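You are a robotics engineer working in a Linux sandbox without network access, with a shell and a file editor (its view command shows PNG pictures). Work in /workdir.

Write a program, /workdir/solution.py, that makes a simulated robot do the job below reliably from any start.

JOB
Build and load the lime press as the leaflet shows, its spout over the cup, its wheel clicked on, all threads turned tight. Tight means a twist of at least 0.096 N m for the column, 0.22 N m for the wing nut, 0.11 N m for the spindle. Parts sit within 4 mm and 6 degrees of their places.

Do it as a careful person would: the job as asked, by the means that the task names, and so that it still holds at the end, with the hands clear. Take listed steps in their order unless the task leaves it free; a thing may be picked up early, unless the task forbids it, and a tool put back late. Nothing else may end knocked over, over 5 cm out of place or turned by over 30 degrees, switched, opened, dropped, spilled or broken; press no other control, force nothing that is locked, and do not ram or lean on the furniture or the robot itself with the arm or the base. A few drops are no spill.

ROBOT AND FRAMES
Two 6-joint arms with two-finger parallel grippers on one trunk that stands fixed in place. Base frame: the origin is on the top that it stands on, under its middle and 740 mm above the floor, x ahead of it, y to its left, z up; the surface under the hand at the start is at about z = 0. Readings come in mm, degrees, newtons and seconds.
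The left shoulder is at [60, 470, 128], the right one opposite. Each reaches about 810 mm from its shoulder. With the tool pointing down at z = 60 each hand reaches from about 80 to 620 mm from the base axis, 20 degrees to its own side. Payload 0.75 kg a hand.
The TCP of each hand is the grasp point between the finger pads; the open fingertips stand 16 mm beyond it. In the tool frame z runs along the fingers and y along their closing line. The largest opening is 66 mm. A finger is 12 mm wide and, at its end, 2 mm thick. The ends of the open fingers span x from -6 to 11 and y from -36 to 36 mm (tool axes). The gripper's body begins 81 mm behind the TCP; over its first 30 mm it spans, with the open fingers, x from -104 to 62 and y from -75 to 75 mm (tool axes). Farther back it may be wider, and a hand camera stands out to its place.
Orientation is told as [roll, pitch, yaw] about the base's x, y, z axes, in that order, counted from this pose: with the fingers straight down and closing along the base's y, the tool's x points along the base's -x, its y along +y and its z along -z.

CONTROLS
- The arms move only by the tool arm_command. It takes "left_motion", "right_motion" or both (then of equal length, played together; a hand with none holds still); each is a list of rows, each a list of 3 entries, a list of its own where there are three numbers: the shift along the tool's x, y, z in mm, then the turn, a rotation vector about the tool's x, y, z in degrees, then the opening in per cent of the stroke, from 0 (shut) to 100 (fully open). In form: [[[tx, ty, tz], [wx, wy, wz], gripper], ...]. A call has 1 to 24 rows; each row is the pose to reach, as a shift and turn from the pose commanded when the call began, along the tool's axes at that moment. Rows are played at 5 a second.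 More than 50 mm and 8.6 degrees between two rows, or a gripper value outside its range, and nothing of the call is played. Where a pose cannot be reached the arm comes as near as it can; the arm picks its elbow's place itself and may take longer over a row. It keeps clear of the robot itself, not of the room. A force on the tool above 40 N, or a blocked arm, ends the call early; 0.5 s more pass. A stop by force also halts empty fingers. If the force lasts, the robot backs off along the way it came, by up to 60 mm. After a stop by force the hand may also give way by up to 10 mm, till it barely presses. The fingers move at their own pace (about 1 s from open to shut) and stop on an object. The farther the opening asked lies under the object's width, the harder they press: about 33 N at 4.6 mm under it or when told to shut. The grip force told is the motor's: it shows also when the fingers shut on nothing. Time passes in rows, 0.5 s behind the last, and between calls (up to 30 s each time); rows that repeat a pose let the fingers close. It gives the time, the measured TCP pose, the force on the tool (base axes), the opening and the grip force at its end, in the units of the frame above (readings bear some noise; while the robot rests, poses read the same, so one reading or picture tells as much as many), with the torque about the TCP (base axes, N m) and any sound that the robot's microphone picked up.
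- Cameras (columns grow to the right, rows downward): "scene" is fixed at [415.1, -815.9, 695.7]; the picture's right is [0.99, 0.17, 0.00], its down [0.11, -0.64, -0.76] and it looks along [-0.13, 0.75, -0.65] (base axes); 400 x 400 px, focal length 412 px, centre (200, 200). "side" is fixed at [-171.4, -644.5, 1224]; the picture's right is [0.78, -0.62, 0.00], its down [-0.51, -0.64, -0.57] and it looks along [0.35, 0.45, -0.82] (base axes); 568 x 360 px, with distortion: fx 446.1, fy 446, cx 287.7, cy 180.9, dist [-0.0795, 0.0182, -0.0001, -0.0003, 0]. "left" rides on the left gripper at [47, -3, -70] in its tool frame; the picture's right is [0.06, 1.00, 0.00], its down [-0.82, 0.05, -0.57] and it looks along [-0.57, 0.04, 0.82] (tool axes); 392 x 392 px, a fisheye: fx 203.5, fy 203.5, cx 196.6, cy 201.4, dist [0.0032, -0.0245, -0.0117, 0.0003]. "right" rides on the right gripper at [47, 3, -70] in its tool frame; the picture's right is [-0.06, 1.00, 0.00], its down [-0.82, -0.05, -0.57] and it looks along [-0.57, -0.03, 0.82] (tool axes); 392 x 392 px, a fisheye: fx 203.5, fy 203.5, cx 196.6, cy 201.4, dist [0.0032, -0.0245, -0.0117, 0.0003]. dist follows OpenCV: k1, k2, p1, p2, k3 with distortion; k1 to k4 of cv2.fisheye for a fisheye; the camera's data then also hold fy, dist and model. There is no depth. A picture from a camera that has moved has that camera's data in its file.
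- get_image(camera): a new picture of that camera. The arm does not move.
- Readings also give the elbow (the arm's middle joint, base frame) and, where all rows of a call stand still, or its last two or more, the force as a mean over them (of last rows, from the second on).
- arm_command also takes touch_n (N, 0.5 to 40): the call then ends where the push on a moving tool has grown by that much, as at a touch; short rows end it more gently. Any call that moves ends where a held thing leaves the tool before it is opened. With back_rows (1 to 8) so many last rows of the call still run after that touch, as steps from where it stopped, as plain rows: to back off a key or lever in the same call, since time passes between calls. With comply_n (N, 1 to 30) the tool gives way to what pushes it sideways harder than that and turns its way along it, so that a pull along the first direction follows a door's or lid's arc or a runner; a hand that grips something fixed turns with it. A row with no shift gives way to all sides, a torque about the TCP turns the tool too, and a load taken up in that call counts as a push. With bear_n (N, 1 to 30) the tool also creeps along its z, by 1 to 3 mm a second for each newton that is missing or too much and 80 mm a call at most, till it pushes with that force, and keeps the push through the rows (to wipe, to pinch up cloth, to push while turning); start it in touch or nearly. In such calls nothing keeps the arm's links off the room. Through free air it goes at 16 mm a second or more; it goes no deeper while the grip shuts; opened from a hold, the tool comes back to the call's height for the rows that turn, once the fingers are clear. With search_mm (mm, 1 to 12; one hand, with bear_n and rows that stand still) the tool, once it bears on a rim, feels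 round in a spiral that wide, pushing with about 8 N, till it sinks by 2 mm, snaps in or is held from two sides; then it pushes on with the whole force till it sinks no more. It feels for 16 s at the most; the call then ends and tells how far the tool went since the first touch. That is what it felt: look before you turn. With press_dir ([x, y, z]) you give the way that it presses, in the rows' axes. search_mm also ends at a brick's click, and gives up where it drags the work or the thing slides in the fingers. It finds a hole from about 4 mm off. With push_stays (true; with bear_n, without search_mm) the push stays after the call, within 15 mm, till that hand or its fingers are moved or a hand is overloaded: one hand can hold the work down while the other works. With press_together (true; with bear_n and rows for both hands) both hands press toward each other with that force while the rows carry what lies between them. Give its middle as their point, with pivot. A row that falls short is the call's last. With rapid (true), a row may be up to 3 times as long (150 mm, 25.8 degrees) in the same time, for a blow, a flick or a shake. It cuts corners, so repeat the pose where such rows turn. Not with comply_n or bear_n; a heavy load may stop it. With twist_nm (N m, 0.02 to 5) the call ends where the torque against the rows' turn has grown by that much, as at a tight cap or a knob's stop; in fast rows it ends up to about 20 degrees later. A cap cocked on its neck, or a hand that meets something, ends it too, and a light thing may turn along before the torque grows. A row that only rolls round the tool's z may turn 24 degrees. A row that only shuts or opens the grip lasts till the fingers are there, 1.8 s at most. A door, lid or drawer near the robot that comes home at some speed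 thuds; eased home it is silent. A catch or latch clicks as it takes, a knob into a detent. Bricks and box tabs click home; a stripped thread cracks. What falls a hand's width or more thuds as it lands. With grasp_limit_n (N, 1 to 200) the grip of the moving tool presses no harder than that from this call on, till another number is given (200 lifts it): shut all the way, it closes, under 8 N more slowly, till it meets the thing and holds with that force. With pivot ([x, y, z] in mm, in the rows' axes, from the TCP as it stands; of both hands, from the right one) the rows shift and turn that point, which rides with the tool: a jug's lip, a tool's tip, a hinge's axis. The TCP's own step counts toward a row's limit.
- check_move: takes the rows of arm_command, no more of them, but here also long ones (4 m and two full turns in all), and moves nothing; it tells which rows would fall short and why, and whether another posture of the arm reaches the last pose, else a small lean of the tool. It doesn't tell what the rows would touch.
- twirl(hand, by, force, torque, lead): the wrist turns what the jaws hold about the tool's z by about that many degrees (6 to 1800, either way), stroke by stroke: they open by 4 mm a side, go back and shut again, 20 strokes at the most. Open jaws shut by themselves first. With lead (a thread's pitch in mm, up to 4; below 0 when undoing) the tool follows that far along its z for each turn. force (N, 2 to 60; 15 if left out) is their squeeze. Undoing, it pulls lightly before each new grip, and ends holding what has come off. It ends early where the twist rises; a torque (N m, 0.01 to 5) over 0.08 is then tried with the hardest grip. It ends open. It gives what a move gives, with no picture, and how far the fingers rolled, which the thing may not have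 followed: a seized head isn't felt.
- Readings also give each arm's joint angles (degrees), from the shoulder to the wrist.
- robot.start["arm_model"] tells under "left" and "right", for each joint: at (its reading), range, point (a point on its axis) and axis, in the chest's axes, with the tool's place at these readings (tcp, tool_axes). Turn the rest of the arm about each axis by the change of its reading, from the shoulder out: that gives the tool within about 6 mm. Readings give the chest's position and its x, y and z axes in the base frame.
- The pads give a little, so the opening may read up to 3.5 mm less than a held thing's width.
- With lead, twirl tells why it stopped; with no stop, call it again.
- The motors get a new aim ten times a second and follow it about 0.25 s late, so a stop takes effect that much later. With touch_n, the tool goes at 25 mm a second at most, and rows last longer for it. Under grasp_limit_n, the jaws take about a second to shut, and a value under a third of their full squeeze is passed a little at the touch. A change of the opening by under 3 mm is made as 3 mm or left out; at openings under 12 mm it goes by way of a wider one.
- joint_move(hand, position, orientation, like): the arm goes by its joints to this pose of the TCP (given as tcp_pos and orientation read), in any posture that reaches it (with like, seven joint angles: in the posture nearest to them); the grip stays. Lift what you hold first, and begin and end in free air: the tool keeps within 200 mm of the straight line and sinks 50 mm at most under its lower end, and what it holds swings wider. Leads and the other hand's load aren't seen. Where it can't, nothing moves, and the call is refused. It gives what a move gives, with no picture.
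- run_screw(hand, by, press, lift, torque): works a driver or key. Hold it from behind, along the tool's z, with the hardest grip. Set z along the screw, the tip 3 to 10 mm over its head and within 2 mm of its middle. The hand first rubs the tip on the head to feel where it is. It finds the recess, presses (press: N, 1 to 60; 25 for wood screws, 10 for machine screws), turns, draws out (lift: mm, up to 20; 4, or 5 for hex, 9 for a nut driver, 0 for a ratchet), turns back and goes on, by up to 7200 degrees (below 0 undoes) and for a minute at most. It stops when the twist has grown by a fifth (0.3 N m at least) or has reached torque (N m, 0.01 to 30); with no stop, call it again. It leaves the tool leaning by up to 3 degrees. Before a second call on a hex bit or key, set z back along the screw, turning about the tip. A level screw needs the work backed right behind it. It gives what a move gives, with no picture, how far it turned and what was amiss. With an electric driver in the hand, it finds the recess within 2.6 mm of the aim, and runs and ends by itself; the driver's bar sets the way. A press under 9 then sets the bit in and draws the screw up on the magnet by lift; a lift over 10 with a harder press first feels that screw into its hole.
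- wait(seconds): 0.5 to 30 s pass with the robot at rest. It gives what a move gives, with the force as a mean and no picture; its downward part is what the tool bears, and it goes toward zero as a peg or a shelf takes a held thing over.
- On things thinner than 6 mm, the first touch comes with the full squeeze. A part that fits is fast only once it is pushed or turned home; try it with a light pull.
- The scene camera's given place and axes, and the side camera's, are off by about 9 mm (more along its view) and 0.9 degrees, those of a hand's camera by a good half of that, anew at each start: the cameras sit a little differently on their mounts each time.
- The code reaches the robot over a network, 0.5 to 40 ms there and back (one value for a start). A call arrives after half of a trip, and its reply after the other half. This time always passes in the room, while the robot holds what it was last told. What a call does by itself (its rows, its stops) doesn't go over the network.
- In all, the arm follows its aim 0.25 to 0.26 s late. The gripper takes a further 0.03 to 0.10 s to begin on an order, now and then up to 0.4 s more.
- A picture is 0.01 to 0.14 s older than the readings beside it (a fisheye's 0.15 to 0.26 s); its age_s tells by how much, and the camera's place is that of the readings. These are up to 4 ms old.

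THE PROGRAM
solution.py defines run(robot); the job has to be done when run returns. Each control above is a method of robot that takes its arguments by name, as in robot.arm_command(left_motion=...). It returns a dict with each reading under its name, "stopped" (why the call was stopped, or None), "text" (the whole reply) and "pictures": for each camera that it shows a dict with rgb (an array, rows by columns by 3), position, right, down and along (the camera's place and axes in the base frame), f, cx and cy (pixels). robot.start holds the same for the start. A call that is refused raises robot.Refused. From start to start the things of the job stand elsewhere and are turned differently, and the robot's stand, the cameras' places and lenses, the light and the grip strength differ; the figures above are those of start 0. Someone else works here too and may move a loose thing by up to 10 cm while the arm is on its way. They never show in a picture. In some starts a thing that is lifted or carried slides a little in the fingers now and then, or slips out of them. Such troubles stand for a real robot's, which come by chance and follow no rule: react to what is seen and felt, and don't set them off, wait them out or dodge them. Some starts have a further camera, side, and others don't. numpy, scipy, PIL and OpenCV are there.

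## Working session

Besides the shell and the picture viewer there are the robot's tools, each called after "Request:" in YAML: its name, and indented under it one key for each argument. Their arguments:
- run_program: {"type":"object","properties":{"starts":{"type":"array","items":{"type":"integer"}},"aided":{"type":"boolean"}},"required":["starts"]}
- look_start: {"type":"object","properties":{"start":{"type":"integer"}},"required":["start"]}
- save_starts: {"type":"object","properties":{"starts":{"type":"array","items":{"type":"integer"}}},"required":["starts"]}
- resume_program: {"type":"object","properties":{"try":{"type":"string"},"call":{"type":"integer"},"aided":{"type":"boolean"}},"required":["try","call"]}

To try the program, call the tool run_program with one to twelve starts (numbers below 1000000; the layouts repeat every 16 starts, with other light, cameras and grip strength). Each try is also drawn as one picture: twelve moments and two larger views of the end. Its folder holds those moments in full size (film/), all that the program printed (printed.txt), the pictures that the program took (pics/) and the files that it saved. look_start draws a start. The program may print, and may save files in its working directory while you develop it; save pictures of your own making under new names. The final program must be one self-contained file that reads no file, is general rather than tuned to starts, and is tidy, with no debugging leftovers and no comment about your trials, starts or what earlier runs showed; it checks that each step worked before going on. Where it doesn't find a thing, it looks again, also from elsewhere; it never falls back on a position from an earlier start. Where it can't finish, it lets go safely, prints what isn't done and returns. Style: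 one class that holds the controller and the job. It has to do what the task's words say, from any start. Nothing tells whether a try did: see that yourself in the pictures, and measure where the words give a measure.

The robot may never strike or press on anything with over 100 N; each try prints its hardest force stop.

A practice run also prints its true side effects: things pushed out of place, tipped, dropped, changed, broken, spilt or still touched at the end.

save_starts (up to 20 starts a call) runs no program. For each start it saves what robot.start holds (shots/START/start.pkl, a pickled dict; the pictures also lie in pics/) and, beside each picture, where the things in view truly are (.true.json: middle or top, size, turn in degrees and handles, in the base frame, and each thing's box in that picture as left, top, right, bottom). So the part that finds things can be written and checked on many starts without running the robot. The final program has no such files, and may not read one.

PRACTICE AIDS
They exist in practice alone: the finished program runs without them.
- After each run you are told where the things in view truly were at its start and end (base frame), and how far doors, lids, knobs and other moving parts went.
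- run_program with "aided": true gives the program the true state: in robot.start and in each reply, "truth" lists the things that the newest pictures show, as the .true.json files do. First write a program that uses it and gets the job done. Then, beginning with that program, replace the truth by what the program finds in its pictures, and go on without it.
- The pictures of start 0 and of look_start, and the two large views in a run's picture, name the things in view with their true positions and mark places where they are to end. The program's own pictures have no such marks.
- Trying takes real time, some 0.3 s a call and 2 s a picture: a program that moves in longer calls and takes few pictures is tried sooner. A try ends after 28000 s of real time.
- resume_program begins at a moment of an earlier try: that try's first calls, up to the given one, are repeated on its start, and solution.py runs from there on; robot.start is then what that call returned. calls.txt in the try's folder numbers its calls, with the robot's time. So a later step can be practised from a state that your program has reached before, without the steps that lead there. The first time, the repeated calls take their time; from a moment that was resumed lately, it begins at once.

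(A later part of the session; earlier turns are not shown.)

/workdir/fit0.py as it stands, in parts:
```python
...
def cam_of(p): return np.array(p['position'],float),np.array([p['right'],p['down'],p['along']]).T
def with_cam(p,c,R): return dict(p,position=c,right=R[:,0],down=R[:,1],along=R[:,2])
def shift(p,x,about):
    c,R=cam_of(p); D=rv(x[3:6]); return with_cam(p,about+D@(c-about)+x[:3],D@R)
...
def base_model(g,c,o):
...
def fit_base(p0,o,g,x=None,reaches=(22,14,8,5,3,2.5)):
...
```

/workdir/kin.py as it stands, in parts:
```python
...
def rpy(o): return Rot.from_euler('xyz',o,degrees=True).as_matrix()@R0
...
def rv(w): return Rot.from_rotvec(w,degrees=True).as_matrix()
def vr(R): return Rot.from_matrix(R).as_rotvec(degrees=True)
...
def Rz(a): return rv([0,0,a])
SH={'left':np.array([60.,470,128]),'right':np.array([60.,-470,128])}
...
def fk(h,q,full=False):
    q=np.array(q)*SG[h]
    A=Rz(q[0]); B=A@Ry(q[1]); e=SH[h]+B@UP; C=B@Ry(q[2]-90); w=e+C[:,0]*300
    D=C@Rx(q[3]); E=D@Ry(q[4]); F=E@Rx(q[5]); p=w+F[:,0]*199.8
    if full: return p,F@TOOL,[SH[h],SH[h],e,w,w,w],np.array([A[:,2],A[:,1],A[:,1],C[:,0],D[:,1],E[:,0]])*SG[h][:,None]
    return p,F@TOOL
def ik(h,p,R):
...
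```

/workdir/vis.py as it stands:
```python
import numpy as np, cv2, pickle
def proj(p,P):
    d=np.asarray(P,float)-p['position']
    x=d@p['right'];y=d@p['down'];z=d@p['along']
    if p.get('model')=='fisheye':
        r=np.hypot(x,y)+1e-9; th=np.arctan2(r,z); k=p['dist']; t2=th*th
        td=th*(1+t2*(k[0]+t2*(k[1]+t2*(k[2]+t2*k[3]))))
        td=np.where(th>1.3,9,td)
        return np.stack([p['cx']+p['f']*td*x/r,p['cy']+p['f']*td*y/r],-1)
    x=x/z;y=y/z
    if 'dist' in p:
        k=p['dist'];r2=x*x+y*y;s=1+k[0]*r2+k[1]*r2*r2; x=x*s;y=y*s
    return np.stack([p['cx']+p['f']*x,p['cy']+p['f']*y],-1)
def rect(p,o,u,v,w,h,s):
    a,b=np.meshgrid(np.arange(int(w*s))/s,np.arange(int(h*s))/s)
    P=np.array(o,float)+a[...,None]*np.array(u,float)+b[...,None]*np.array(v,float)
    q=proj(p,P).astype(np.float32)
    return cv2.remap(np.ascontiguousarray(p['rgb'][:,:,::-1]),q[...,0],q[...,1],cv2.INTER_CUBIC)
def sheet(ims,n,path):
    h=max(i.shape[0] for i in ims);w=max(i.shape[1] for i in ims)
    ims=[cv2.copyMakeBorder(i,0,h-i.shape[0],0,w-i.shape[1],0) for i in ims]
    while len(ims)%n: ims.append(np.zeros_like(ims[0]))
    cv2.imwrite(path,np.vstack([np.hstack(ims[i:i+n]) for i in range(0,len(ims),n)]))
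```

```bash
cd /workdir; cat > t2.py <<'E'
from fit0 import *
import sys
np.set_printoptions(precision=2,suppress=True,linewidth=200)
g,D=pickle.load(open('cal1.pkl','rb'))
g[0]=12; g[6]=17.5
def grav(h,q):
    P,Rt,pts,ax=fk(h,q,True); G=lambda j,x: ax[j]@np.cross(x-pts[j],[0,0,-1])/300
    e,w=pts[2],pts[3]; cm=P-Rt[:,2]*110-Rt[:,0]*10
    return np.array([0,.5*G(1,e)+.3*G(1,w)+.5*G(1,cm),.3*G(2,w)+.5*G(2,cm),G(3,cm),G(4,cm),G(5,cm)])
def run(groups):
  out=[]
  for s in (0,3,7):
    M=pickle.load(open(f'runs/005_start{s}/moves.pkl','rb'))
    for h in ('left','right'):
        S=[]
        for i,(ss,o,p,d,x,med,n) in enumerate(D):
            if ss!=s or (i%32<16)!=(h=='left'): continue
            x,(c,hh,nn,w),_,_=fit_base(p,o,g,x,(3,2.5)); P=base_model(g,c,o)[0]
            f=lambda x: w*((proj(shift(p,x,p['position']),P)-hh)*nn).sum(1)
            r=f(x); J=np.array([f(x+e*.01)-r for e in np.eye(6)]).T*100
            cov=np.linalg.inv(J.T@J)*1.0**2+np.diag([.2,.2,.2,.05,.05,.05])**2
            ct,Rt=cam_of(shift(p,x,p['position'])); T=np.array(d[h+'_tcp_pos']);R=rpy(d[h+'_orientation'])
            q=ik(h,T,R); c0,Rc=cam_of(p)
            m=[m for m in M if m[4]['time']==d['time']][0]; e=ik(h,m[2],m[3])-q
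            S.append((q,R.T@(c0-T),R.T@Rc,ct,Rt,np.linalg.cholesky(np.linalg.inv(cov)).T,grav(h,q),e,o))
        def pred(z,k):
            q,mc,mR,ct,Rt,W,gr,e,o=k
            qq=q+z[:6]+z[12:18]*gr+z[18:24]*np.tanh(gr/.01)*(np.arange(6)>2)+z[24:30]*np.clip((e+gr*.8)/[.27,.55,.5,.2,.2,.33],-1,1)
            T,R=fk(h,qq); B=rv(z[33:36]); T=SH[h]+B@(T-SH[h])+z[30:33]; R=B@R
            return T+R@(mc+z[6:9]),R@rv(z[9:12])@mR
        sig=np.r_[[2]*6,[4]*3,[1]*3,[2]*6,[1]*6,[1]*6,[3]*3,[.5]*3].astype(float)
        for gi in range(6):
            if gi not in groups: sig[gi*6:gi*6+6]=1e-4
        def res(z): 
            r=[]
            for k in S:
                c,R=pred(z*sig,k); r.append(k[5]@np.r_[c-k[3],vr(R@k[4].T)])
            return np.r_[np.concatenate(r),z]
        r=least_squares(res,np.zeros(36),method='lm',max_nfev=200); z=r.x*sig
        E=[]
        for k in S:
            c,R=pred(z,k); E.append(np.r_[c+R@k[4].T@(k[8]-k[3])-k[8],vr(R@k[4].T)])
        print(s,h[0],'chi',np.sqrt(np.mean(r.fun[:-36]**2)).round(2),'rms@base',np.std(E,0),*[z[gi*6:gi*6+6] for gi in groups])
for gs in ([0,1],[0,1,2],[0,1,2,3],[0,1,2,4],[0,1,2,5]):
    print(gs); run(gs)
E
time python3 t2.py
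```

```text
[0, 1]
0 l chi 2.18 rms@base [0.81 1.05 1.32 0.42 0.49 0.21] [ 0.45  0.61  0.49 -1.19 -1.2  -2.15] [ 7.88  2.89 -7.65 -0.53 -0.3   0.37]
0 r chi 2.92 rms@base [1.51 1.1  2.99 0.54 0.54 0.35] [-0.49  0.22  0.72  3.2  -2.48  2.32] [ 2.09  0.4   4.76 -0.32 -1.52  0.76]
3 l chi 2.29 rms@base [1.1  1.73 1.12 0.5  0.48 0.16] [-2.38 -0.01  0.4   3.65  1.78 -0.61] [-0.57  4.56  5.73 -0.49 -0.49 -0.03]
3 r chi 2.08 rms@base [1.63 1.85 1.27 0.58 0.51 0.22] [-0.83  0.34  0.78  1.5   0.11 -0.95] [ 1.67 -5.02  0.64  0.58 -0.31 -0.06]
7 l chi 2.1 rms@base [0.91 1.17 1.38 0.48 0.44 0.36] [-0.69 -0.34  0.99  0.53  0.93  1.81] [ 0.19  5.58  7.68  0.2  -1.19 -0.55]
7 r chi 1.68 rms@base [1.05 1.15 1.18 0.24 0.54 0.28] [ 0.52 -0.22  1.4  -1.71 -1.53 -1.28] [ 5.38 -5.91 -7.68 -0.1  -0.87  0.04]
[0, 1, 2]
0 l chi 1.99 rms@base [0.77 1.17 1.24 0.45 0.52 0.18] [ 0.46 -0.26 -0.24 -1.21 -1.22 -2.15] [ 7.11  2.43 -4.43 -0.61 -0.27  0.34] [ 0.    0.23  1.21  2.94  1.23 -3.43]
0 r chi 2.33 rms@base [1.44 1.35 1.98 0.6  0.57 0.32] [-0.5  -2.38  4.81  3.15 -3.19  2.44] [-2.04  1.75 11.39 -0.11 -1.03  0.56] [ 0.    0.72 -3.34  4.26  4.88 -4.03]
3 l chi 2.17 rms@base [1.05 1.72 0.99 0.53 0.51 0.17] [-2.33 -0.47 -2.64  3.57  1.69 -0.59] [-1.22  4.56  6.21 -0.48 -0.36 -0.05] [ 0.    0.16  4.05  0.26 -1.43 -0.37]
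3 r chi 1.97 rms@base [1.56 1.8  1.31 0.59 0.57 0.16] [-0.86 -0.26  0.93  1.56  0.25 -1.01] [ 0.87 -4.84  4.78  0.68 -0.31 -0.06] [ 0.    0.12 -0.23  3.2   2.69 -1.34]
7 l chi 1.84 rms@base [0.92 1.   1.21 0.51 0.52 0.31] [-0.76 -1.2   2.85  0.64  0.84  1.73] [-0.45  5.38 12.12  0.1  -1.18 -0.53] [ 0.    0.21 -2.2   2.83  5.35 -3.3 ]
7 r chi 1.5 rms@base [0.98 1.04 1.01 0.3  0.59 0.23] [ 0.55 -0.67  2.93 -1.72 -1.16 -1.21] [ 5.61 -5.77 -3.09 -0.05 -1.09  0.05] [ 0.    0.14 -2.27  2.98  3.63 -1.01]
[0, 1, 2, 3]
0 l chi 1.94 rms@base [0.79 1.21 1.23 0.45 0.53 0.12] [ 0.47 -0.29 -0.31 -1.21 -1.23 -2.19] [ 7.12  2.45 -4.34 -0.62 -0.28  0.33] [ 0.    0.23  1.32  3.31  0.93 -0.23] [ 0.    0.    0.   -0.02  0.03 -0.3 ]
0 r chi 2.25 rms@base [1.37 1.25 2.04 0.63 0.54 0.21] [-0.53 -2.1   5.05  3.2  -3.32  2.37] [-0.84  2.03 10.04 -0.06 -1.16  0.56] [ 0.    0.62 -3.55  3.17  3.94 -0.26] [ 0.    0.    0.    0.02  0.01 -0.6 ]
3 l chi 2.1 rms@base [1.   1.58 1.   0.5  0.51 0.18] [-2.3  -0.66 -3.11  3.58  1.69 -0.53] [-1.45  4.67  6.05 -0.52 -0.32 -0.01] [ 0.    0.26  4.75  0.36 -0.25 -0.17] [ 0.    0.    0.   -0.01 -0.2  -0.02]
3 r chi 1.96 rms@base [1.57 1.79 1.29 0.59 0.55 0.16] [-0.85 -0.19  0.97  1.54 -0.14 -1.05] [ 1.15 -5.08  4.11  0.64 -0.35 -0.08] [ 0.    0.12 -0.24  2.43  2.39  0.19] [ 0.    0.    0.    0.02  0.33 -0.26]
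7 l chi 1.78 rms@base [0.92 0.95 1.2  0.51 0.54 0.25] [-0.75 -1.18  2.96  0.63  0.77  1.67] [-0.47  5.66 11.98  0.14 -1.24 -0.53] [ 0.    0.21 -2.25  1.97  4.79 -0.33] [ 0.    0.    0.    0.08  0.07 -0.37]
7 r chi 1.45 rms@base [0.94 0.93 1.   0.3  0.62 0.23] [ 0.57 -0.93  2.81 -1.76 -1.38 -1.16] [ 5.45 -5.61 -3.2  -0.05 -1.06  0.04] [ 0.    0.23 -1.78  1.58  2.71 -0.04] [ 0.    0.    0.    0.09  0.08 -0.22]
[0, 1, 2, 4]
0 l chi 1.91 rms@base [0.79 1.06 1.14 0.45 0.53 0.17] [ 0.45 -0.36  0.38 -1.21 -1.33 -2.2 ] [ 6.92  2.35 -3.92 -0.61 -0.21  0.32] [ 0.    0.2   0.64  1.54  1.61 -2.99] [ 0.02 -0.02 -0.02 -0.11  0.07 -0.  ]
0 r chi 2.17 rms@base [1.32 1.19 2.05 0.59 0.58 0.28] [-0.51 -2.54  4.57  3.16 -3.14  2.45] [-2.47  1.24 12.4  -0.18 -0.97  0.56] [ 0.    0.69 -2.97  3.78  4.62 -2.68] [ 0.07  0.07  0.01 -0.07 -0.08 -0.19]
3 l chi 2.1 rms@base [0.93 1.71 1.1  0.53 0.52 0.17] [-2.25 -0.58 -3.08  3.48  1.64 -0.55] [-1.56  4.81  5.75 -0.42 -0.31 -0.11] [ 0.    0.22  4.74  0.56 -2.76  0.08] [-0.04 -0.04  0.04  0.   -0.    0.01]
3 r chi 1.95 rms@base [1.44 1.86 1.42 0.59 0.55 0.18] [-0.87 -0.16  1.12  1.55  0.21 -1.01] [ 1.06 -4.77  4.66  0.67 -0.33 -0.06] [ 0.    0.04 -0.41  2.4   2.26 -1.28] [ 0.   -0.03 -0.06 -0.04 -0.03 -0.05]
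7 l chi 1.74 rms@base [0.84 1.09 1.23 0.51 0.52 0.3 ] [-0.76 -1.28  2.16  0.59  0.83  1.77] [-0.5   5.45 11.9   0.16 -1.21 -0.53] [ 0.    0.32 -1.35  2.42  5.   -1.54] [ 0.02 -0.11 -0.11 -0.02 -0.02 -0.21]
7 r chi 1.46 rms@base [0.91 1.07 1.   0.31 0.59 0.23] [ 0.56 -0.71  2.28 -1.74 -1.15 -1.21] [ 5.65 -5.74 -2.99 -0.06 -1.07  0.04] [ 0.    0.16 -1.48  2.33  3.15 -0.78] [-0.03 -0.02 -0.05 -0.07 -0.05 -0.03]
[0, 1, 2, 5]
0 l chi 1.68 rms@base [0.72 1.08 1.24 0.46 0.48 0.14] [ 0.43  1.4  -0.5  -1.11 -0.93 -2.13] [ 5.68  3.42 -7.73 -0.39  0.03  0.29] [ 0.   -0.06  0.53  1.21  0.79 -1.95] [-1.7   2.64 -8.19 -0.88 -0.99 -0.03]
0 r chi 1.58 rms@base [1.11 1.01 1.4  0.43 0.56 0.17] [-0.82  0.68 -0.21  2.88 -2.16  2.37] [-4.07  0.71  2.53 -0.19 -0.59  0.52] [ 0.    0.08 -0.44  0.24  0.35 -2.66] [ -9.41  -4.18 -14.7    0.93  -0.44  -0.05]
3 l chi 1.22 rms@base [0.97 1.3  1.01 0.48 0.32 0.11] [-1.15  1.01 -1.57  3.87  1.93  0.22] [-1.33  3.93  2.02 -0.55 -0.18 -0.16] [ 0.    0.09  2.04  0.25  0.5  -0.86] [ 8.27  5.65 -9.47 -1.14 -1.23  0.07]
3 r chi 1.48 rms@base [1.41 1.3  1.57 0.48 0.47 0.11] [-0.42  1.   -0.24  1.67  0.85 -0.73] [ 0.89 -5.02  1.14  0.48 -0.27  0.02] [ 0.    0.06  0.22  2.37  1.19 -0.73] [ 2.59 -2.78 -9.33  0.69 -1.22 -0.03]
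7 l chi 1.47 rms@base [0.77 0.88 1.27 0.46 0.44 0.2 ] [-0.19  0.58  0.45  0.63  1.71  1.95] [-1.33  4.62  6.51 -0.02 -0.92 -0.65] [ 0.    0.03 -0.87  1.56  3.29 -2.63] [ 4.78  4.33 -9.71 -1.18 -0.22  0.01]
7 r chi 1.32 rms@base [0.95 0.86 1.02 0.26 0.56 0.19] [ 0.44 -0.27  1.96 -1.73 -0.63 -1.24] [ 4.79 -5.85 -7.12 -0.08 -0.9   0.05] [ 0.    0.09 -1.61  2.1   1.8  -0.48] [-0.63  0.81 -9.3   0.46 -0.58  0.03]
real	0m21.652s
user	0m21.900s
sys	0m0.192s
```

```bash
cd /workdir; cat > t3.py <<'E'
from fit0 import *
import sys
np.set_printoptions(precision=2,suppress=True,linewidth=220)
g0,D=pickle.load(open('cal1.pkl','rb'))
def grav(h,q):
    P,Rt,pts,ax=fk(h,q,True); G=lambda j,x: ax[j]@np.cross(x-pts[j],[0,0,-1])/300
    e,w=pts[2],pts[3]; cm=P-Rt[:,2]*110-Rt[:,0]*10
    return np.array([0,.5*G(1,e)+.3*G(1,w)+.5*G(1,cm),.3*G(2,w)+.5*G(2,cm),G(3,cm),G(4,cm),G(5,cm)])
S=[]
for i,(s,o,p,d,x,med,n) in enumerate(D):
    h='left' if i%32<16 else 'right'
    x,(c,hh,nn,w),_,_=fit_base(p,o,g0,x,(3,2.5))
    T=np.array(d[h+'_tcp_pos']);R=rpy(d[h+'_orientation']); q=ik(h,T,R); c0,Rc=cam_of(p)
    r=w*((proj(shift(p,x,p['position']),base_model(g0,c,o)[0])-hh)*nn).sum(1); w=w/np.sqrt(1+(r/.3)**2)*(abs(r)<1)
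    S.append(dict(h=h,k=i//16,s=i//32,q=q,mc=R.T@(c0-T),mR=R.T@Rc,gr=grav(h,q),o=o,c=c,hh=hh,nn=nn,w=w,p=p))
def solve(name,sg_arm,sg_sh,sg_img,show=False):
    # layout: geom10, shared12, 3*base3, 6*arm22, 96*img6
    sig=np.r_[[8,8,2,2,3,2,8,2,1e-3,1e-3],sg_sh,[.5,.5,.3]*3,list(sg_arm)*6,list(sg_img)*96]+1e-6
    def f(z,i):
        k=S[i]; g=g0+z[:10]; sh=z[10:22]; b=z[22+3*k['s']:][:3]; a=z[31+22*k['k']:][:22]; im=z[163+6*i:][:6]; h=k['h']
        qq=k['q']+a[:6]+(sh[:6]+a[12:18])*k['gr']+sh[6:]*np.tanh(k['gr']/.01)+im
        T,R=fk(h,qq); p=with_cam(k['p'],T+R@(k['mc']+a[6:9]),R@rv(a[9:12])@k['mR'])
        p.update(f=p['f']+a[18],cx=p['cx']+a[19],cy=p['cy']+a[20],dist=p['dist']+[a[21]*.01,0,0,0])
        P=(base_model(g,k['c'],k['o'])[0]-k['o'])@Rz(b[2]).T+k['o']+[b[0],b[1],0]
        return k['w']*((proj(p,P)-k['hh'])*k['nn']).sum(1)
    z=np.zeros(len(sig))
    for it in range(4):
        H=np.diag(1/sig**2); gr=z/sig**2; rs=[]
        for i,k in enumerate(S):
            idx=np.r_[0:22,22+3*k['s']+np.arange(3),31+22*k['k']+np.arange(22),163+6*i+np.arange(6)]; idx=idx[sig[idx]>1e-4]
            r=f(z,i); J=[]
            for j in idx:
                zz=z.copy(); zz[j]+=.01; J.append((f(zz,i)-r)*100)
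            J=np.array(J).T; H[np.ix_(idx,idx)]+=J.T@J/.5**2; gr[idx]+=J.T@r/.5**2; rs.append(r[k['w']>0])
        z=z-np.linalg.solve(H,gr)
    print(name,'rms px',np.concatenate(rs).std().round(3),'geom',(g0+z[:10])[:8],'shared',z[10:22])
    if show:
        print(z[22:31]); print(z[31:163].reshape(6,22)); print('img std',z[163:].reshape(96,6).std(0))
    return z
arm=[2]*6+[5]*3+[1]*3
solve('offs',arm+[0]*10,[0]*12,[0]*6)
solve('sag',arm+[0]*10,[0,2,2,3,3,3]+[0,0,0,1,1,1],[0]*6)
solve('sag+intr',arm+[0]*6+[2,2,2,1],[0,2,2,3,3,3]+[0,0,0,1,1,1],[0]*6,True)
z=solve('sag+intr+img',arm+[0]*6+[2,2,2,1],[0,2,2,3,3,3]+[0,0,0,1,1,1],[.15]*6,True)
E
time python3 t3.py
```

```text
offs rms px 0.397 geom [ 19.41  10.19   1.02   1.27 -44.73  25.89  28.46  24.38] shared [0. 0. 0. 0. 0. 0. 0. 0. 0. 0. 0. 0.]
sag rms px 0.382 geom [ 22.61  13.15   1.12   1.19 -44.83  26.06  31.09  24.26] shared [ 0.    0.16  1.28 -0.47 -1.74 -6.29  0.    0.    0.    0.02  0.01 -0.1 ]
sag+intr rms px 0.374 geom [ 23.15  13.56   1.16   1.22 -44.81  26.1   31.4   24.21] shared [ 0.    0.14  1.35 -0.52 -1.77 -7.12  0.    0.    0.    0.02  0.   -0.12]
[ 4.34  3.31  0.51 -6.35  0.76  0.37 -1.64  0.27  0.24]
[[ -0.18  -0.12  -1.29  -1.11  -0.18  -1.93   7.63   3.79 -13.5   -0.68   0.94   0.47   0.     0.     0.     0.     0.     0.     1.02   1.48  -3.56  -0.68]
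 [ -0.42  -0.33  -1.46   2.86  -1.89   2.35  -4.21   0.6    0.45   0.18  -0.57   0.66   0.     0.     0.     0.     0.     0.     0.03  -1.5    0.47  -0.23]
 [ -1.89  -0.96  -0.85   3.87   2.64   0.34  -1.21   3.81   0.04  -0.37   0.15   0.13   0.     0.     0.     0.     0.     0.    -0.8   -0.73  -1.62  -0.02]
 [ -0.42  -0.42  -0.93   1.75   1.18  -0.2    0.47  -5.53  -3.86  -0.25   0.89  -1.26   0.     0.     0.     0.     0.     0.    -0.44   3.31  -3.55   0.44]
 [ -0.54  -0.75  -1.11   0.57   2.12   2.49  -1.97   5.56   2.29   0.3   -0.12  -0.05   0.     0.     0.     0.     0.     0.    -0.14  -0.61  -2.82  -0.83]
 [  0.68  -0.73  -0.76  -1.76  -0.3   -1.62   1.7   -5.45  -8.77  -0.29  -0.84   0.26   0.     0.     0.     0.     0.     0.    -2.43   0.93   0.39  -0.2 ]]
img std [0. 0. 0. 0. 0. 0.]
sag+intr+img rms px 0.18 geom [ 22.22  11.66   1.77   1.39 -44.86  26.43  28.96  23.86] shared [ 0.   -0.07 -1.38 -0.66  1.01 -0.31  0.    0.    0.   -0.01  0.   -0.29]
[ 1.45  1.08  0.37 -0.96  0.25  0.37 -0.36  0.1   0.12]
[[ 0.72 -0.26  1.53 -1.74 -0.9  -1.42  6.38  3.71 -9.57 -0.67  0.28  0.22  0.    0.    0.    0.    0.    0.    0.29  0.97 -0.59 -0.01]
 [-0.21 -0.93  2.06  2.92 -2.62  2.5  -2.02  0.65  4.86 -0.29 -0.64  0.65  0.    0.    0.    0.    0.    0.   -0.98  0.33 -1.51 -0.2 ]
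 [-2.19  0.24  0.56  3.62  2.57  0.06 -0.36  5.01  1.12 -1.12  0.03 -0.16  0.    0.    0.    0.    0.    0.   -1.29  2.55 -2.42 -0.33]
 [-0.1   0.81  0.63  0.95  0.92 -1.08  1.81 -7.72  0.04 -0.13 -0.3  -0.02  0.    0.    0.    0.    0.    0.   -3.38  2.07 -1.52  0.34]
 [-0.97  0.27  0.63  0.96  1.99  1.42  0.15  6.17  4.31  0.15 -0.51 -0.55  0.    0.    0.    0.    0.    0.   -1.22  0.37 -3.51 -0.5 ]
 [ 0.89 -0.55  1.36 -1.99 -0.31 -0.88  5.19 -6.5  -6.93 -0.09 -0.64  0.01  0.    0.    0.    0.    0.    0.   -0.53 -0.04 -1.43 -0.1 ]]
img std [0.11 0.12 0.1  0.12 0.11 0.1 ]
real	0m12.814s
user	0m16.374s
sys	0m0.108s
```

```bash
cd /workdir
mkdir -p src; cat > src/a_geom.py <<'E'
"""Builds and loads the lime press with two arms, guided by the hand cameras."""
import itertools
from types import SimpleNamespace as Data

import cv2
import numpy as np

HANDS = ("left", "right")
X, Y, Z = np.eye(3)


# ---------------------------------------------------------------- poses (4 x 4, mm, degrees)

def unit(v):
    v = np.asarray(v, float)
    return v / (np.linalg.norm(v, axis=-1, keepdims=True) + 1e-12)


def norm(v):
    return float(np.linalg.norm(v))


def turn(vector):
    return cv2.Rodrigues(np.radians(np.asarray(vector, float)))[0]


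def turn_vector(rotation):
    return np.degrees(cv2.Rodrigues(np.ascontiguousarray(rotation))[0].ravel())


def turn_onto(a, b):
    """The shortest turn that takes direction a to direction b."""
    axis = np.cross(a, b)
    return turn(unit(axis) * np.degrees(np.arctan2(norm(axis), np.dot(a, b))))


def angle(a, b):
    return float(np.degrees(np.arctan2(norm(np.cross(a, b)), np.dot(a, b))))


def heading(v):
    return float(np.degrees(np.arctan2(v[1], v[0])))


def wrap(degrees, period=360):
    return (degrees + period / 2) % period - period / 2


def pose(position=(0, 0, 0), rotation=np.eye(3)):
    result = np.eye(4)
    result[:3, :3], result[:3, 3] = rotation, position
    return result


def inverse(frame):
    return pose(-frame[:3, :3].T @ frame[:3, 3], frame[:3, :3].T)


def place(frame, points):
    return np.asarray(points, float) @ frame[:3, :3].T + frame[:3, 3]


def moved(frame, shift):
    return pose(frame[:3, 3] + shift, frame[:3, :3])


def nudged(frame, step):
    """The frame shifted by step[:3] and turned about its origin by step[3:], in outer axes."""
    return pose(frame[:3, 3] + step[:3], turn(step[3:]) @ frame[:3, :3])


def difference(frame, other):
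    """The step that nudges other onto frame."""
    return np.r_[frame[:3, 3] - other[:3, 3], turn_vector(frame[:3, :3] @ other[:3, :3].T)]


def swung(frame, centre, vector):
    rotation = turn(vector)
    return pose(centre + rotation @ (frame[:3, 3] - centre), rotation @ frame[:3, :3])


DOWN = np.diag([-1.0, 1.0, -1.0])


def tool_axes(yaw, lean=0.0):
    """Fingers down and closing level; a positive lean points them forward, away from the camera."""
    return turn(Z * yaw) @ turn(-Y * lean) @ DOWN


# ---------------------------------------------------------------- the arms

UPPER_ARM, FOREARM, HAND_LENGTH = np.array([60.0, 0.0, 300.0]), 300.3, 199.8
WRIST_TO_TOOL = np.array([[0.0, 0.0, 1.0], [0.0, 1.0, 0.0], [-1.0, 0.0, 0.0]])
JOINT_PLAY = np.array([0.27, 0.55, 0.52, 0.2, 0.22, 0.36])
JOINT_LIMITS = np.array([[-170, -98, 24, -120, 18, -168], [170, 66, 172, 120, 121, 168]])


def arm_frames(shoulder, q):
    """Elbow, wrist, joint axes and tool pose for six joint angles (counted as on the right arm)."""
    waist = turn(Z * q[0])
    upper = waist @ turn(Y * q[1])
    fore = upper @ turn(Y * (q[2] - 90))
    rolled = fore @ turn(X * q[3])
    hand = rolled @ turn(Y * q[4])
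    elbow = shoulder + upper @ UPPER_ARM
    wrist = elbow + fore[:, 0] * FOREARM
    axes = np.array([Z, waist[:, 1], waist[:, 1], fore[:, 0], rolled[:, 1], hand[:, 0]])
    return elbow, wrist, axes, pose(wrist + hand[:, 0] * HAND_LENGTH, hand @ turn(X * q[5]) @ WRIST_TO_TOOL)


def forward(shoulder, q):
    return arm_frames(shoulder, q)[3]


def joints_for(shoulder, tool):
    """Joint angles for a tool pose; beyond the reach the arm comes out straight."""
    wrist = tool[:3, 3] - HAND_LENGTH * tool[:3, 2] - shoulder
    upper, bend = norm(UPPER_ARM), np.degrees(np.arctan2(UPPER_ARM[0], UPPER_ARM[2]))
    span = np.clip(norm(wrist), 20, upper + FOREARM - 1e-6)
    at_shoulder = np.degrees(np.arccos((upper ** 2 + span ** 2 - FOREARM ** 2) / (2 * upper * span)))
    at_elbow = np.degrees(np.arccos((upper ** 2 + FOREARM ** 2 - span ** 2) / (2 * upper * FOREARM)))
    q = [heading(wrist), angle(wrist, Z) - at_shoulder - bend, 180 - at_elbow + bend]
    m = (turn(Z * q[0]) @ turn(Y * (q[1] + q[2] - 90))).T @ tool[:3, :3] @ WRIST_TO_TOOL.T
    hand = [np.arctan2(m[1, 0], -m[2, 0]), np.arccos(np.clip(m[0, 0], -1, 1)), np.arctan2(m[0, 1], m[0, 2])]
    return np.r_[q, np.degrees(hand)]


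def sag(shoulder, q):
    """How far the command has to lead each joint to carry the arm's own weight."""
    elbow, wrist, axes, tool = arm_frames(shoulder, q)
    hand = place(tool, [-10, 0, -110])

    def lever(joint, pivot, mass):
        return axes[joint] @ np.cross(mass - pivot, -Z) / 300

    return -np.array([0, 0.2 * lever(1, shoulder, elbow) + 0.42 * lever(1, shoulder, hand),
                      0.52 * lever(2, elbow, hand), lever(3, wrist, hand), 0.75 * lever(4, wrist, hand), 0])
E
cat > src/m_motion.py <<'E'

class LimePress:
    def __init__(self, robot):
        self.robot = robot
        self.reply = robot.start
        self.shoulder, self.offsets, self.play, self.opening = {}, {}, {}, {}
        chest = np.array(robot.start["chest position"])
        for hand in HANDS:
            self.shoulder[hand] = np.round(chest) + robot.start["arm_model"][hand]["point"][1]
            self.offsets[hand], self.play[hand], self.opening[hand] = np.zeros(6), np.zeros(6), 100.0

    # ------------------------------------------------------------ moving

    def read_joints(self, hand):
        roll, pitch, yaw = self.reply[hand + "_orientation"]
        axes = turn(Z * yaw) @ turn(Y * pitch) @ turn(X * roll) @ DOWN
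        return joints_for(self.shoulder[hand], pose(self.reply[hand + "_tcp_pos"], axes))

    def tool(self, hand):
        return forward(self.shoulder[hand], self.read_joints(hand) + self.offsets[hand])

    def run_joints(self, hand, track, contact=False, **options):
        shoulder = self.shoulder[hand]
        before = self.read_joints(hand)
        play = self.play[hand].copy()
        command = forward(shoulder, before + sag(shoulder, before) + play)
        aims, last = [], before
        for q in track:
            q = q - self.offsets[hand]
            step = q - last
            play = play + (np.sign(step) * JOINT_PLAY - play) * np.clip((np.abs(step) - 0.015) / 0.03, 0, 1)
            aims.append(q + sag(shoulder, q) + play)
            last = q
        for first in range(0, len(aims), 24):
            rows = []
            for aim in aims[first:first + 24]:
                row = inverse(command) @ forward(shoulder, aim)
                rows.append([row[:3, 3].tolist(), turn_vector(row[:3, :3]).tolist(), self.opening[hand]])
            self.reply = self.robot.arm_command(**{hand + "_motion": rows}, **options)
            command = forward(shoulder, aim)
            cut_short = self.reply["stopped"] or "out of reach" in self.reply["text"]
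            if cut_short:
                break
        now = self.read_joints(hand)
        play = aim - now - sag(shoulder, now)
        if self.reply["stopped"]:
            play = -sag(shoulder, now)
        elif cut_short:
            play = np.zeros(6)
        elif not contact:
            play = np.clip(play, -JOINT_PLAY * 1.15, JOINT_PLAY * 1.15)
        self.play[hand] = play
        return not cut_short

    def track(self, hand, start, goal, pace=40.0, ease=True):
        shoulder = self.shoulder[hand]
        roll = joints_for(shoulder, start)[5], joints_for(shoulder, goal)[5]
        swing = turn_vector(turn_onto(start[:3, 2], goal[:3, 2]))

        def at(part):
            axes = turn(swing * part) @ start[:3, :3]
            q = joints_for(shoulder, pose(start[:3, 3] + part * (goal[:3, 3] - start[:3, 3]), axes))
            return np.r_[q[:5], roll[0] + part * (roll[1] - roll[0])]

        samples = [forward(shoulder, at(part)) for part in np.linspace(0, 1, 9)]
        steps = np.array([difference(b, a) for a, b in zip(samples, samples[1:])])
        count = 8 * max(np.linalg.norm(steps[:, :3], axis=1).max() / pace,
                        np.linalg.norm(steps[:, 3:], axis=1).max() / min(6.5, pace / 4))
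        parts = list(np.linspace(0, 1, int(count) + 2)[1:])
        if ease:
            parts[-1:] = [1 - 0.4 / len(parts), 1 - 0.12 / len(parts), 1]
        return [at(part) for part in parts]

    def move(self, hand, *goals, pace=40.0, **options):
        track, start = [], self.tool(hand)
        for goal in goals:
            track += self.track(hand, start, goal, pace, ease=goal is goals[-1])
            start = goal
        return self.run_joints(hand, track, **options)

    def grip(self, hand, width, **options):
        self.opening[hand] = float(np.clip(width / 0.66, 0, 100))
        self.reply = self.robot.arm_command(**{hand + "_motion": [[[0, 0, 0], [0, 0, 0], self.opening[hand]]]}, **options)
E
cat > src/x_dbg.py <<'E'

import pickle,time
np.set_printoptions(precision=1,suppress=True,linewidth=200)
LOG=[]
def pic(c,cam,tag):
    r=c.robot.get_image(camera=cam)
    LOG.append((tag,r['pictures'][cam],{k:v for k,v in c.reply.items() if k!='pictures'},r.get('truth')))
def save(): pickle.dump(LOG,open('log.pkl','wb'))
def say(c): print('\n'.join(l for l in c.reply['text'].split('\n') if not l.startswith(('left_','right_','chest','time','left joints','right joints'))))
E
cat > ex.py <<'E'
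def run(robot):
    c=LimePress(robot); rng=np.random.default_rng(1)
    def go(h,T,n=1,pr=False,**k):
        for i in range(n):
            ok=c.move(h,T,**k); e=difference(c.tool(h),T)
            if pr or not ok: print(h,i,T[:3,3],'err',e,ok,c.reply['time'])
            if not ok: say(c)
    def look(h,tag,tgt,yaw,lean,dist,zs=140):
        R=tool_axes(yaw,lean); p=np.array(tgt)-R[:,2]*dist-R[:,0]*(8-0.1*dist); T=pose(p,R); S=c.tool(h)
        if norm(S[:2,3]-p[:2])>70: c.move(h,moved(S,Z*max(0,zs-S[2,3])),moved(T,Z*max(0,zs-p[2])))
        go(h,T); c.reply=robot.wait(seconds=.5); pic(c,h,tag)
    go('left',pose([260,330,220],tool_axes(0)))
    h='right'
    for yaw,lean,d in ((60,10,190),(0,10,190),(120,20,170),(60,25,60)): look(h,'base',[316,-50,30],yaw,lean,d,200)
    T=pose([334,-100,120],tool_axes(54,10)); go(h,T,3,True)
    for i in range(8):
        T=moved(T,rng.normal(size=3)*[1,2,4,8][i%4]); go(h,T,3,True)
    look(h,'washer',[222,-200,22],50,0,30); look(h,'washer',[222,-200,22],60,40,40)
    look(h,'bar',[349,-300,40],0,40,60)
    look(h,'nut',[192,-387,18],30,0,28);look(h,'nut',[192,-387,18],30,-25,28);look(h,'nut',[192,-387,18],10,-10,28)
    look(h,'wheel',[430,-410,20],10,0,45); look(h,'wheel',[430,-410,20],10,45,50)
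    look(h,'spindle',[544,-387,15],10,0,35); look(h,'spindle',[544,-387,15],-50,0,35); look(h,'spindle',[544,-387,15],10,40,45)
    look(h,'tray',[420,-380,15],10,0,110)
    go(h,pose([330,-330,215],tool_axes(20,0)))
    look(h,'col',[418,-260,165],20,45,50,200)
    go(h,pose([360,-260,240],tool_axes(20)))
    look(h,'col',[418,-260,177],20,0,30,200)
    go(h,pose([330,-130,230],tool_axes(0)));go(h,pose([330,-100,170],tool_axes(0)))
    go('left',pose([300,30,200],tool_axes(-80,50))); pic(c,'left','grip')
    go(h,pose([330,-100,170],tool_axes(90)));pic(c,'left','grip')
    for w in (40,20,0): c.grip(h,w); print(w,c.reply['right_grip_width'],c.reply['time']); pic(c,h,'fing')
    pic(c,'left','grip')
    save()
E
cat src/a_geom.py src/m_motion.py src/x_dbg.py ex.py > solution.py
```

```text
(no output)
```

Request:
run_program:
  starts: [0]

```text
start 0: the program crashed; ended at 122 s after 75 calls; force stops 0; side effects: none; picture: runs/006_start0/film.png
truly, at the start (base frame, mm): red press base middle [306.0, -30.0, 30.0], turned -90.0 degrees; blue juice cup middle [201.0, 385.0, 18.0], turned -132.0 degrees; juice pan middle [424.0, 347.0, 21.0], turned -123.0 degrees; black drain disc middle [278.0, 328.0, 14.0], turned -166.0 degrees; steel basket middle [445.0, 132.0, 41.0], turned 180.0 degrees; lime slice middle [122.0, 271.0, 6.0], turned -13.0 degrees; lime slice middle [226.0, 148.0, 16.0], turned 130.0 degrees; wooden plunger middle [313.0, 165.0, 38.0], turned -90.0 degrees; red crossbar middle [349.0, -286.0, 31.0], turned -89.0 degrees; washer middle [282.0, -199.0, 22.0], turned -89.0 degrees; washer middle [222.0, -200.0, 22.0], turned -89.0 degrees; column middle [418.0, -201.0, 94.0], turned -89.0 degrees; wing nut middle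 [387.0, -327.0, 18.0], turned 55.0 degrees; column middle [418.0, -260.0, 94.0], turned -89.0 degrees; wing nut middle [192.0, -387.0, 18.0], turned -53.0 degrees; spindle middle [544.0, -387.0, 12.0], turned -58.0 degrees
truly, at the end (base frame, mm): red press base middle [306.0, -30.0, 30.0], turned -90.0 degrees; blue juice cup middle [201.0, 385.0, 18.0], turned -132.0 degrees; juice pan middle [424.0, 347.0, 21.0], turned -123.0 degrees; black drain disc middle [278.0, 328.0, 14.0], turned -166.0 degrees; steel basket middle [445.0, 132.0, 41.0], turned 180.0 degrees; lime slice middle [122.0, 271.0, 6.0], turned -13.0 degrees; lime slice middle [226.0, 148.0, 16.0], turned 130.0 degrees; wooden plunger middle [313.0, 165.0, 38.0], turned -90.0 degrees; red crossbar middle [349.0, -286.0, 31.0], turned -89.0 degrees; washer middle [282.0, -199.0, 22.0], turned -89.0 degrees; washer middle [222.0, -200.0, 22.0], turned -89.0 degrees; column middle [418.0, -201.0, 94.0], turned -89.0 degrees; wing nut middle [387.0, -327.0, 18.0], turned 55.0 degrees; column middle [418.0, -260.0, 94.0], turned -89.0 degrees; wing nut middle [192.0, -387.0, 18.0], turned -53.0 degrees; spindle middle [544.0, -387.0, 12.0], turned -58.0 degrees
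.0
right 1 [329.6 -95.  122.7] err [-0.2  1.1 -0.6  0.4 -0.2 -0.2] True 36.1
right 2 [329.6 -95.  122.7] err [-0.3  0.3 -0.4 -0.1 -0.1  0.2] True 37.2
right 0 [331.9 -94.8 127.1] err [-1.   0.  -0.1 -0.2 -0.1  0.3] True 38.3
right 1 [331.9 -94.8 127.1] err [0.6 0.4 0.8 0.1 0.  0. ] True 39.5
right 2 [331.9 -94.8 127.1] err [0.8 0.5 0.3 0.1 0.  0. ] True 40.6
right 0 [331.2 -95.  126.6] err [ 0.7 -1.  -2.2 -0.1  0.1  0. ] True 41.7
right 1 [331.2 -95.  126.6] err [ 1.  -0.5  0.2  0.   0.   0. ] True 42.8
right 2 [331.2 -95.  126.6] err [-0.5 -0.4 -0.3 -0.1  0.1  0. ] True 43.9
right 0 [332.4 -94.9 126. ] err [ 0.5 -0.5  0.7  0.  -0.1  0.1] True 45.1
right 1 [332.4 -94.9 126. ] err [ 0.7  0.4  0.8  0.4 -0.2 -0.4] True 46.2
right 2 [332.4 -94.9 126. ] err [ 0.1  0.2 -0.2 -0.1  0.2  0.1] True 47.3
right 0 [329.3 -95.9 126. ] err [ 0.  -0.2 -2.1 -0.   0.1  0.2] True 48.4
right 1 [329.3 -95.9 126. ] err [-0.6 -0.2 -1.3 -0.4  0.  -0.3] True 49.5
right 2 [329.3 -95.9 126. ] err [-0.2  1.3 -0.1  0.2 -0.  -0.3] True 50.7
right 0 [327.1 -85.6 134.1] err [ 0.1  0.1  0.4 -0.3 -0.2 -0.4] True 51.8
right 1 [327.1 -85.6 134.1] err [-0.7  0.6 -0.9 -0.1 -0.1  0.1] True 52.9
right 2 [327.1 -85.6 134.1] err [ 0.2 -0.5  0.1  0.   0.2  0. ] True 54.0
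Traceback (most recent call last):
  File "solution.py", line 250, in run
    look(h,'wheel',[430,-410,20],10,0,45); look(h,'wheel',[430,-410,20],10,45,50)
                                           ~~~~^^^^^^^^^^^^^^^^^^^^^^^^^^^^^^^^^^
  File "solution.py", line 240, in look
    go(h,T); c.reply=robot.wait(seconds=.5); pic(c,h,tag)
    ~~^^^^^
  File "solution.py", line 234, in go
    ok=c.move(h,T,**k); e=difference(c.tool(h),T)
  File "solution.py", line 216, in move
    return self.run_joints(hand, track, **options)
           ~~~~~~~~~~~~~~~^^^^^^^^^^^^^^^^^^^^^^^^
  File "solution.py", line 176, in run_joints
    self.reply = self.robot.arm_command(**{hand + "_motion": rows}, **options)
                 ~~~~~~~~~~~~~~~~~~~~~~^^^^^^^^^^^^^^^^^^^^^^^^^^^^^^^^^^^^^^^
Refused: row 9 steps farther than a row can; nothing moved
```

```bash
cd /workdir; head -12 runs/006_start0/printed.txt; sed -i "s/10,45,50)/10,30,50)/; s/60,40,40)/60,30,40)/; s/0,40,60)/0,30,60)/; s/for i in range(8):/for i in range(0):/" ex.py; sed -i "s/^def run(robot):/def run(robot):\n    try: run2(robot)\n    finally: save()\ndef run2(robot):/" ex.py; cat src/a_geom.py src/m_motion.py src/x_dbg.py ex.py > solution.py
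```

```text
right 0 [ 334. -100.  120.] err [ 0.3 -0.1  0.8  0.  -0.3 -0.4] True 24.7
right 1 [ 334. -100.  120.] err [-0.3  0.4 -0.1 -0.1  0.2  0. ] True 25.8
right 2 [ 334. -100.  120.] err [ 0.7  0.1 -0.1 -0.1 -0.   0.1] True 26.9
right 0 [334.3 -99.2 120.3] err [ 0.4 -0.  -0.2  0.1  0.  -0.2] True 28.1
right 1 [334.3 -99.2 120.3] err [ 1.  -0.5  0.2  0.1 -0.2 -0.2] True 29.2
right 2 [334.3 -99.2 120.3] err [-0.3 -0.   0.8 -0.2  0.3 -0.1] True 30.3
right 0 [331.7 -97.4 121.2] err [ 0.5 -0.5 -0.3 -0.2 -0.1 -0.1] True 31.4
right 1 [331.7 -97.4 121.2] err [-0.2 -0.2 -1.7 -0.1 -0.1 -0. ] True 32.7
right 2 [331.7 -97.4 121.2] err [-1.4 -0.3 -1.1 -0.1  0.2  0.3] True 33.9
right 0 [329.6 -95.  122.7] err [ 0.2  0.4  2.  -0.  -0.2 -0.2] True 35.0
right 1 [329.6 -95.  122.7] err [-0.2  1.1 -0.6  0.4 -0.2 -0.2] True 36.1
right 2 [329.6 -95.  122.7] err [-0.3  0.3 -0.4 -0.1 -0.1  0.2] True 37.2
```

Request:
run_program:
  starts: [0]

```text
start 0: the program ran to its end; ended at 104 s after 82 calls; force stops 0; side effects: none; picture: runs/007_start0/film.png
truly, at the start (base frame, mm): red press base middle [306.0, -30.0, 30.0], turned -90.0 degrees; blue juice cup middle [201.0, 385.0, 18.0], turned -132.0 degrees; juice pan middle [424.0, 347.0, 21.0], turned -123.0 degrees; black drain disc middle [278.0, 328.0, 14.0], turned -166.0 degrees; steel basket middle [445.0, 132.0, 41.0], turned 180.0 degrees; lime slice middle [122.0, 271.0, 6.0], turned -13.0 degrees; lime slice middle [226.0, 148.0, 16.0], turned 130.0 degrees; wooden plunger middle [313.0, 165.0, 38.0], turned -90.0 degrees; red crossbar middle [349.0, -286.0, 31.0], turned -89.0 degrees; washer middle [282.0, -199.0, 22.0], turned -89.0 degrees; washer middle [222.0, -200.0, 22.0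], turned -89.0 degrees; column middle [418.0, -201.0, 94.0], turned -89.0 degrees; wing nut middle [387.0, -327.0, 18.0], turned 55.0 degrees; column middle [418.0, -260.0, 94.0], turned -89.0 degrees; wing nut middle [192.0, -387.0, 18.0], turned -53.0 degrees; spindle middle [544.0, -387.0, 12.0], turned -58.0 degrees
truly, at the end (base frame, mm): red press base middle [306.0, -30.0, 30.0], turned -90.0 degrees; blue juice cup middle [201.0, 385.0, 18.0], turned -132.0 degrees; juice pan middle [424.0, 347.0, 21.0], turned -123.0 degrees; black drain disc middle [278.0, 328.0, 14.0], turned -166.0 degrees; steel basket middle [445.0, 132.0, 41.0], turned 180.0 degrees; lime slice middle [122.0, 271.0, 6.0], turned -13.0 degrees; lime slice middle [226.0, 148.0, 16.0], turned 130.0 degrees; wooden plunger middle [313.0, 165.0, 38.0], turned -90.0 degrees; red crossbar middle [349.0, -286.0, 31.0], turned -89.0 degrees; washer middle [282.0, -199.0, 22.0], turned -89.0 degrees; washer middle [222.0, -200.0, 22.0], turned -89.0 degrees; column middle [418.0, -201.0, 94.0], turned -89.0 degrees; wing nut middle [387.0, -327.0, 18.0], turned 55.0 degrees; column middle [418.0, -260.0, 94.0], turned -89.0 degrees; wing nut middle [192.0, -387.0, 18.0], turned -53.0 degrees; spindle middle [544.0, -387.0, 12.0], turned -58.0 degrees
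right 0 [ 334. -100.  120.] err [ 0.8 -0.6  0.2  0.1 -0.2 -0.1] True 24.7
right 1 [ 334. -100.  120.] err [ 0.3  0.2  0.9  0.   0.2 -0.2] True 25.8
right 2 [ 334. -100.  120.] err [ 0.6  0.5  0.9 -0.  -0.2  0.2] True 26.9
40 40.1 102.3
20 19.9 103.3
0 0.0 104.2
```

```bash
cd /workdir; python3 - <<'E'
from vis import *
L=pickle.load(open('runs/007_start0/log.pkl','rb'))
print([(i,l[0]) for i,l in enumerate(L)])
ims=[]
for i in [5,6,7,8,9,11,12,13,14,15,16,17]:
    l=L[i]; a=l[1]['rgb'][60:240,106:286,::-1] if i not in(6,15) else l[1]['rgb'][20:280,66:326,::-1]
    ims.append(cv2.resize(a,(440,440),interpolation=cv2.INTER_CUBIC))
sheet(ims,4,'v/a.png')
ims=[cv2.resize((255*(L[i][1]['rgb'][:,:,::-1]/255.)**.55).astype(np.uint8),(520,520),interpolation=cv2.INTER_CUBIC) for i in (18,19,22)]
sheet(ims,3,'v/b.png')
E
```

```text
[(0, 'base'), (1, 'base'), (2, 'base'), (3, 'base'), (4, 'washer'), (5, 'washer'), (6, 'bar'), (7, 'nut'), (8, 'nut'), (9, 'nut'), (10, 'wheel'), (11, 'wheel'), (12, 'spindle'), (13, 'spindle'), (14, 'spindle'), (15, 'tray'), (16, 'col'), (17, 'col'), (18, 'grip'), (19, 'grip'), (20, 'fing'), (21, 'fing'), (22, 'fing'), (23, 'grip')]
```

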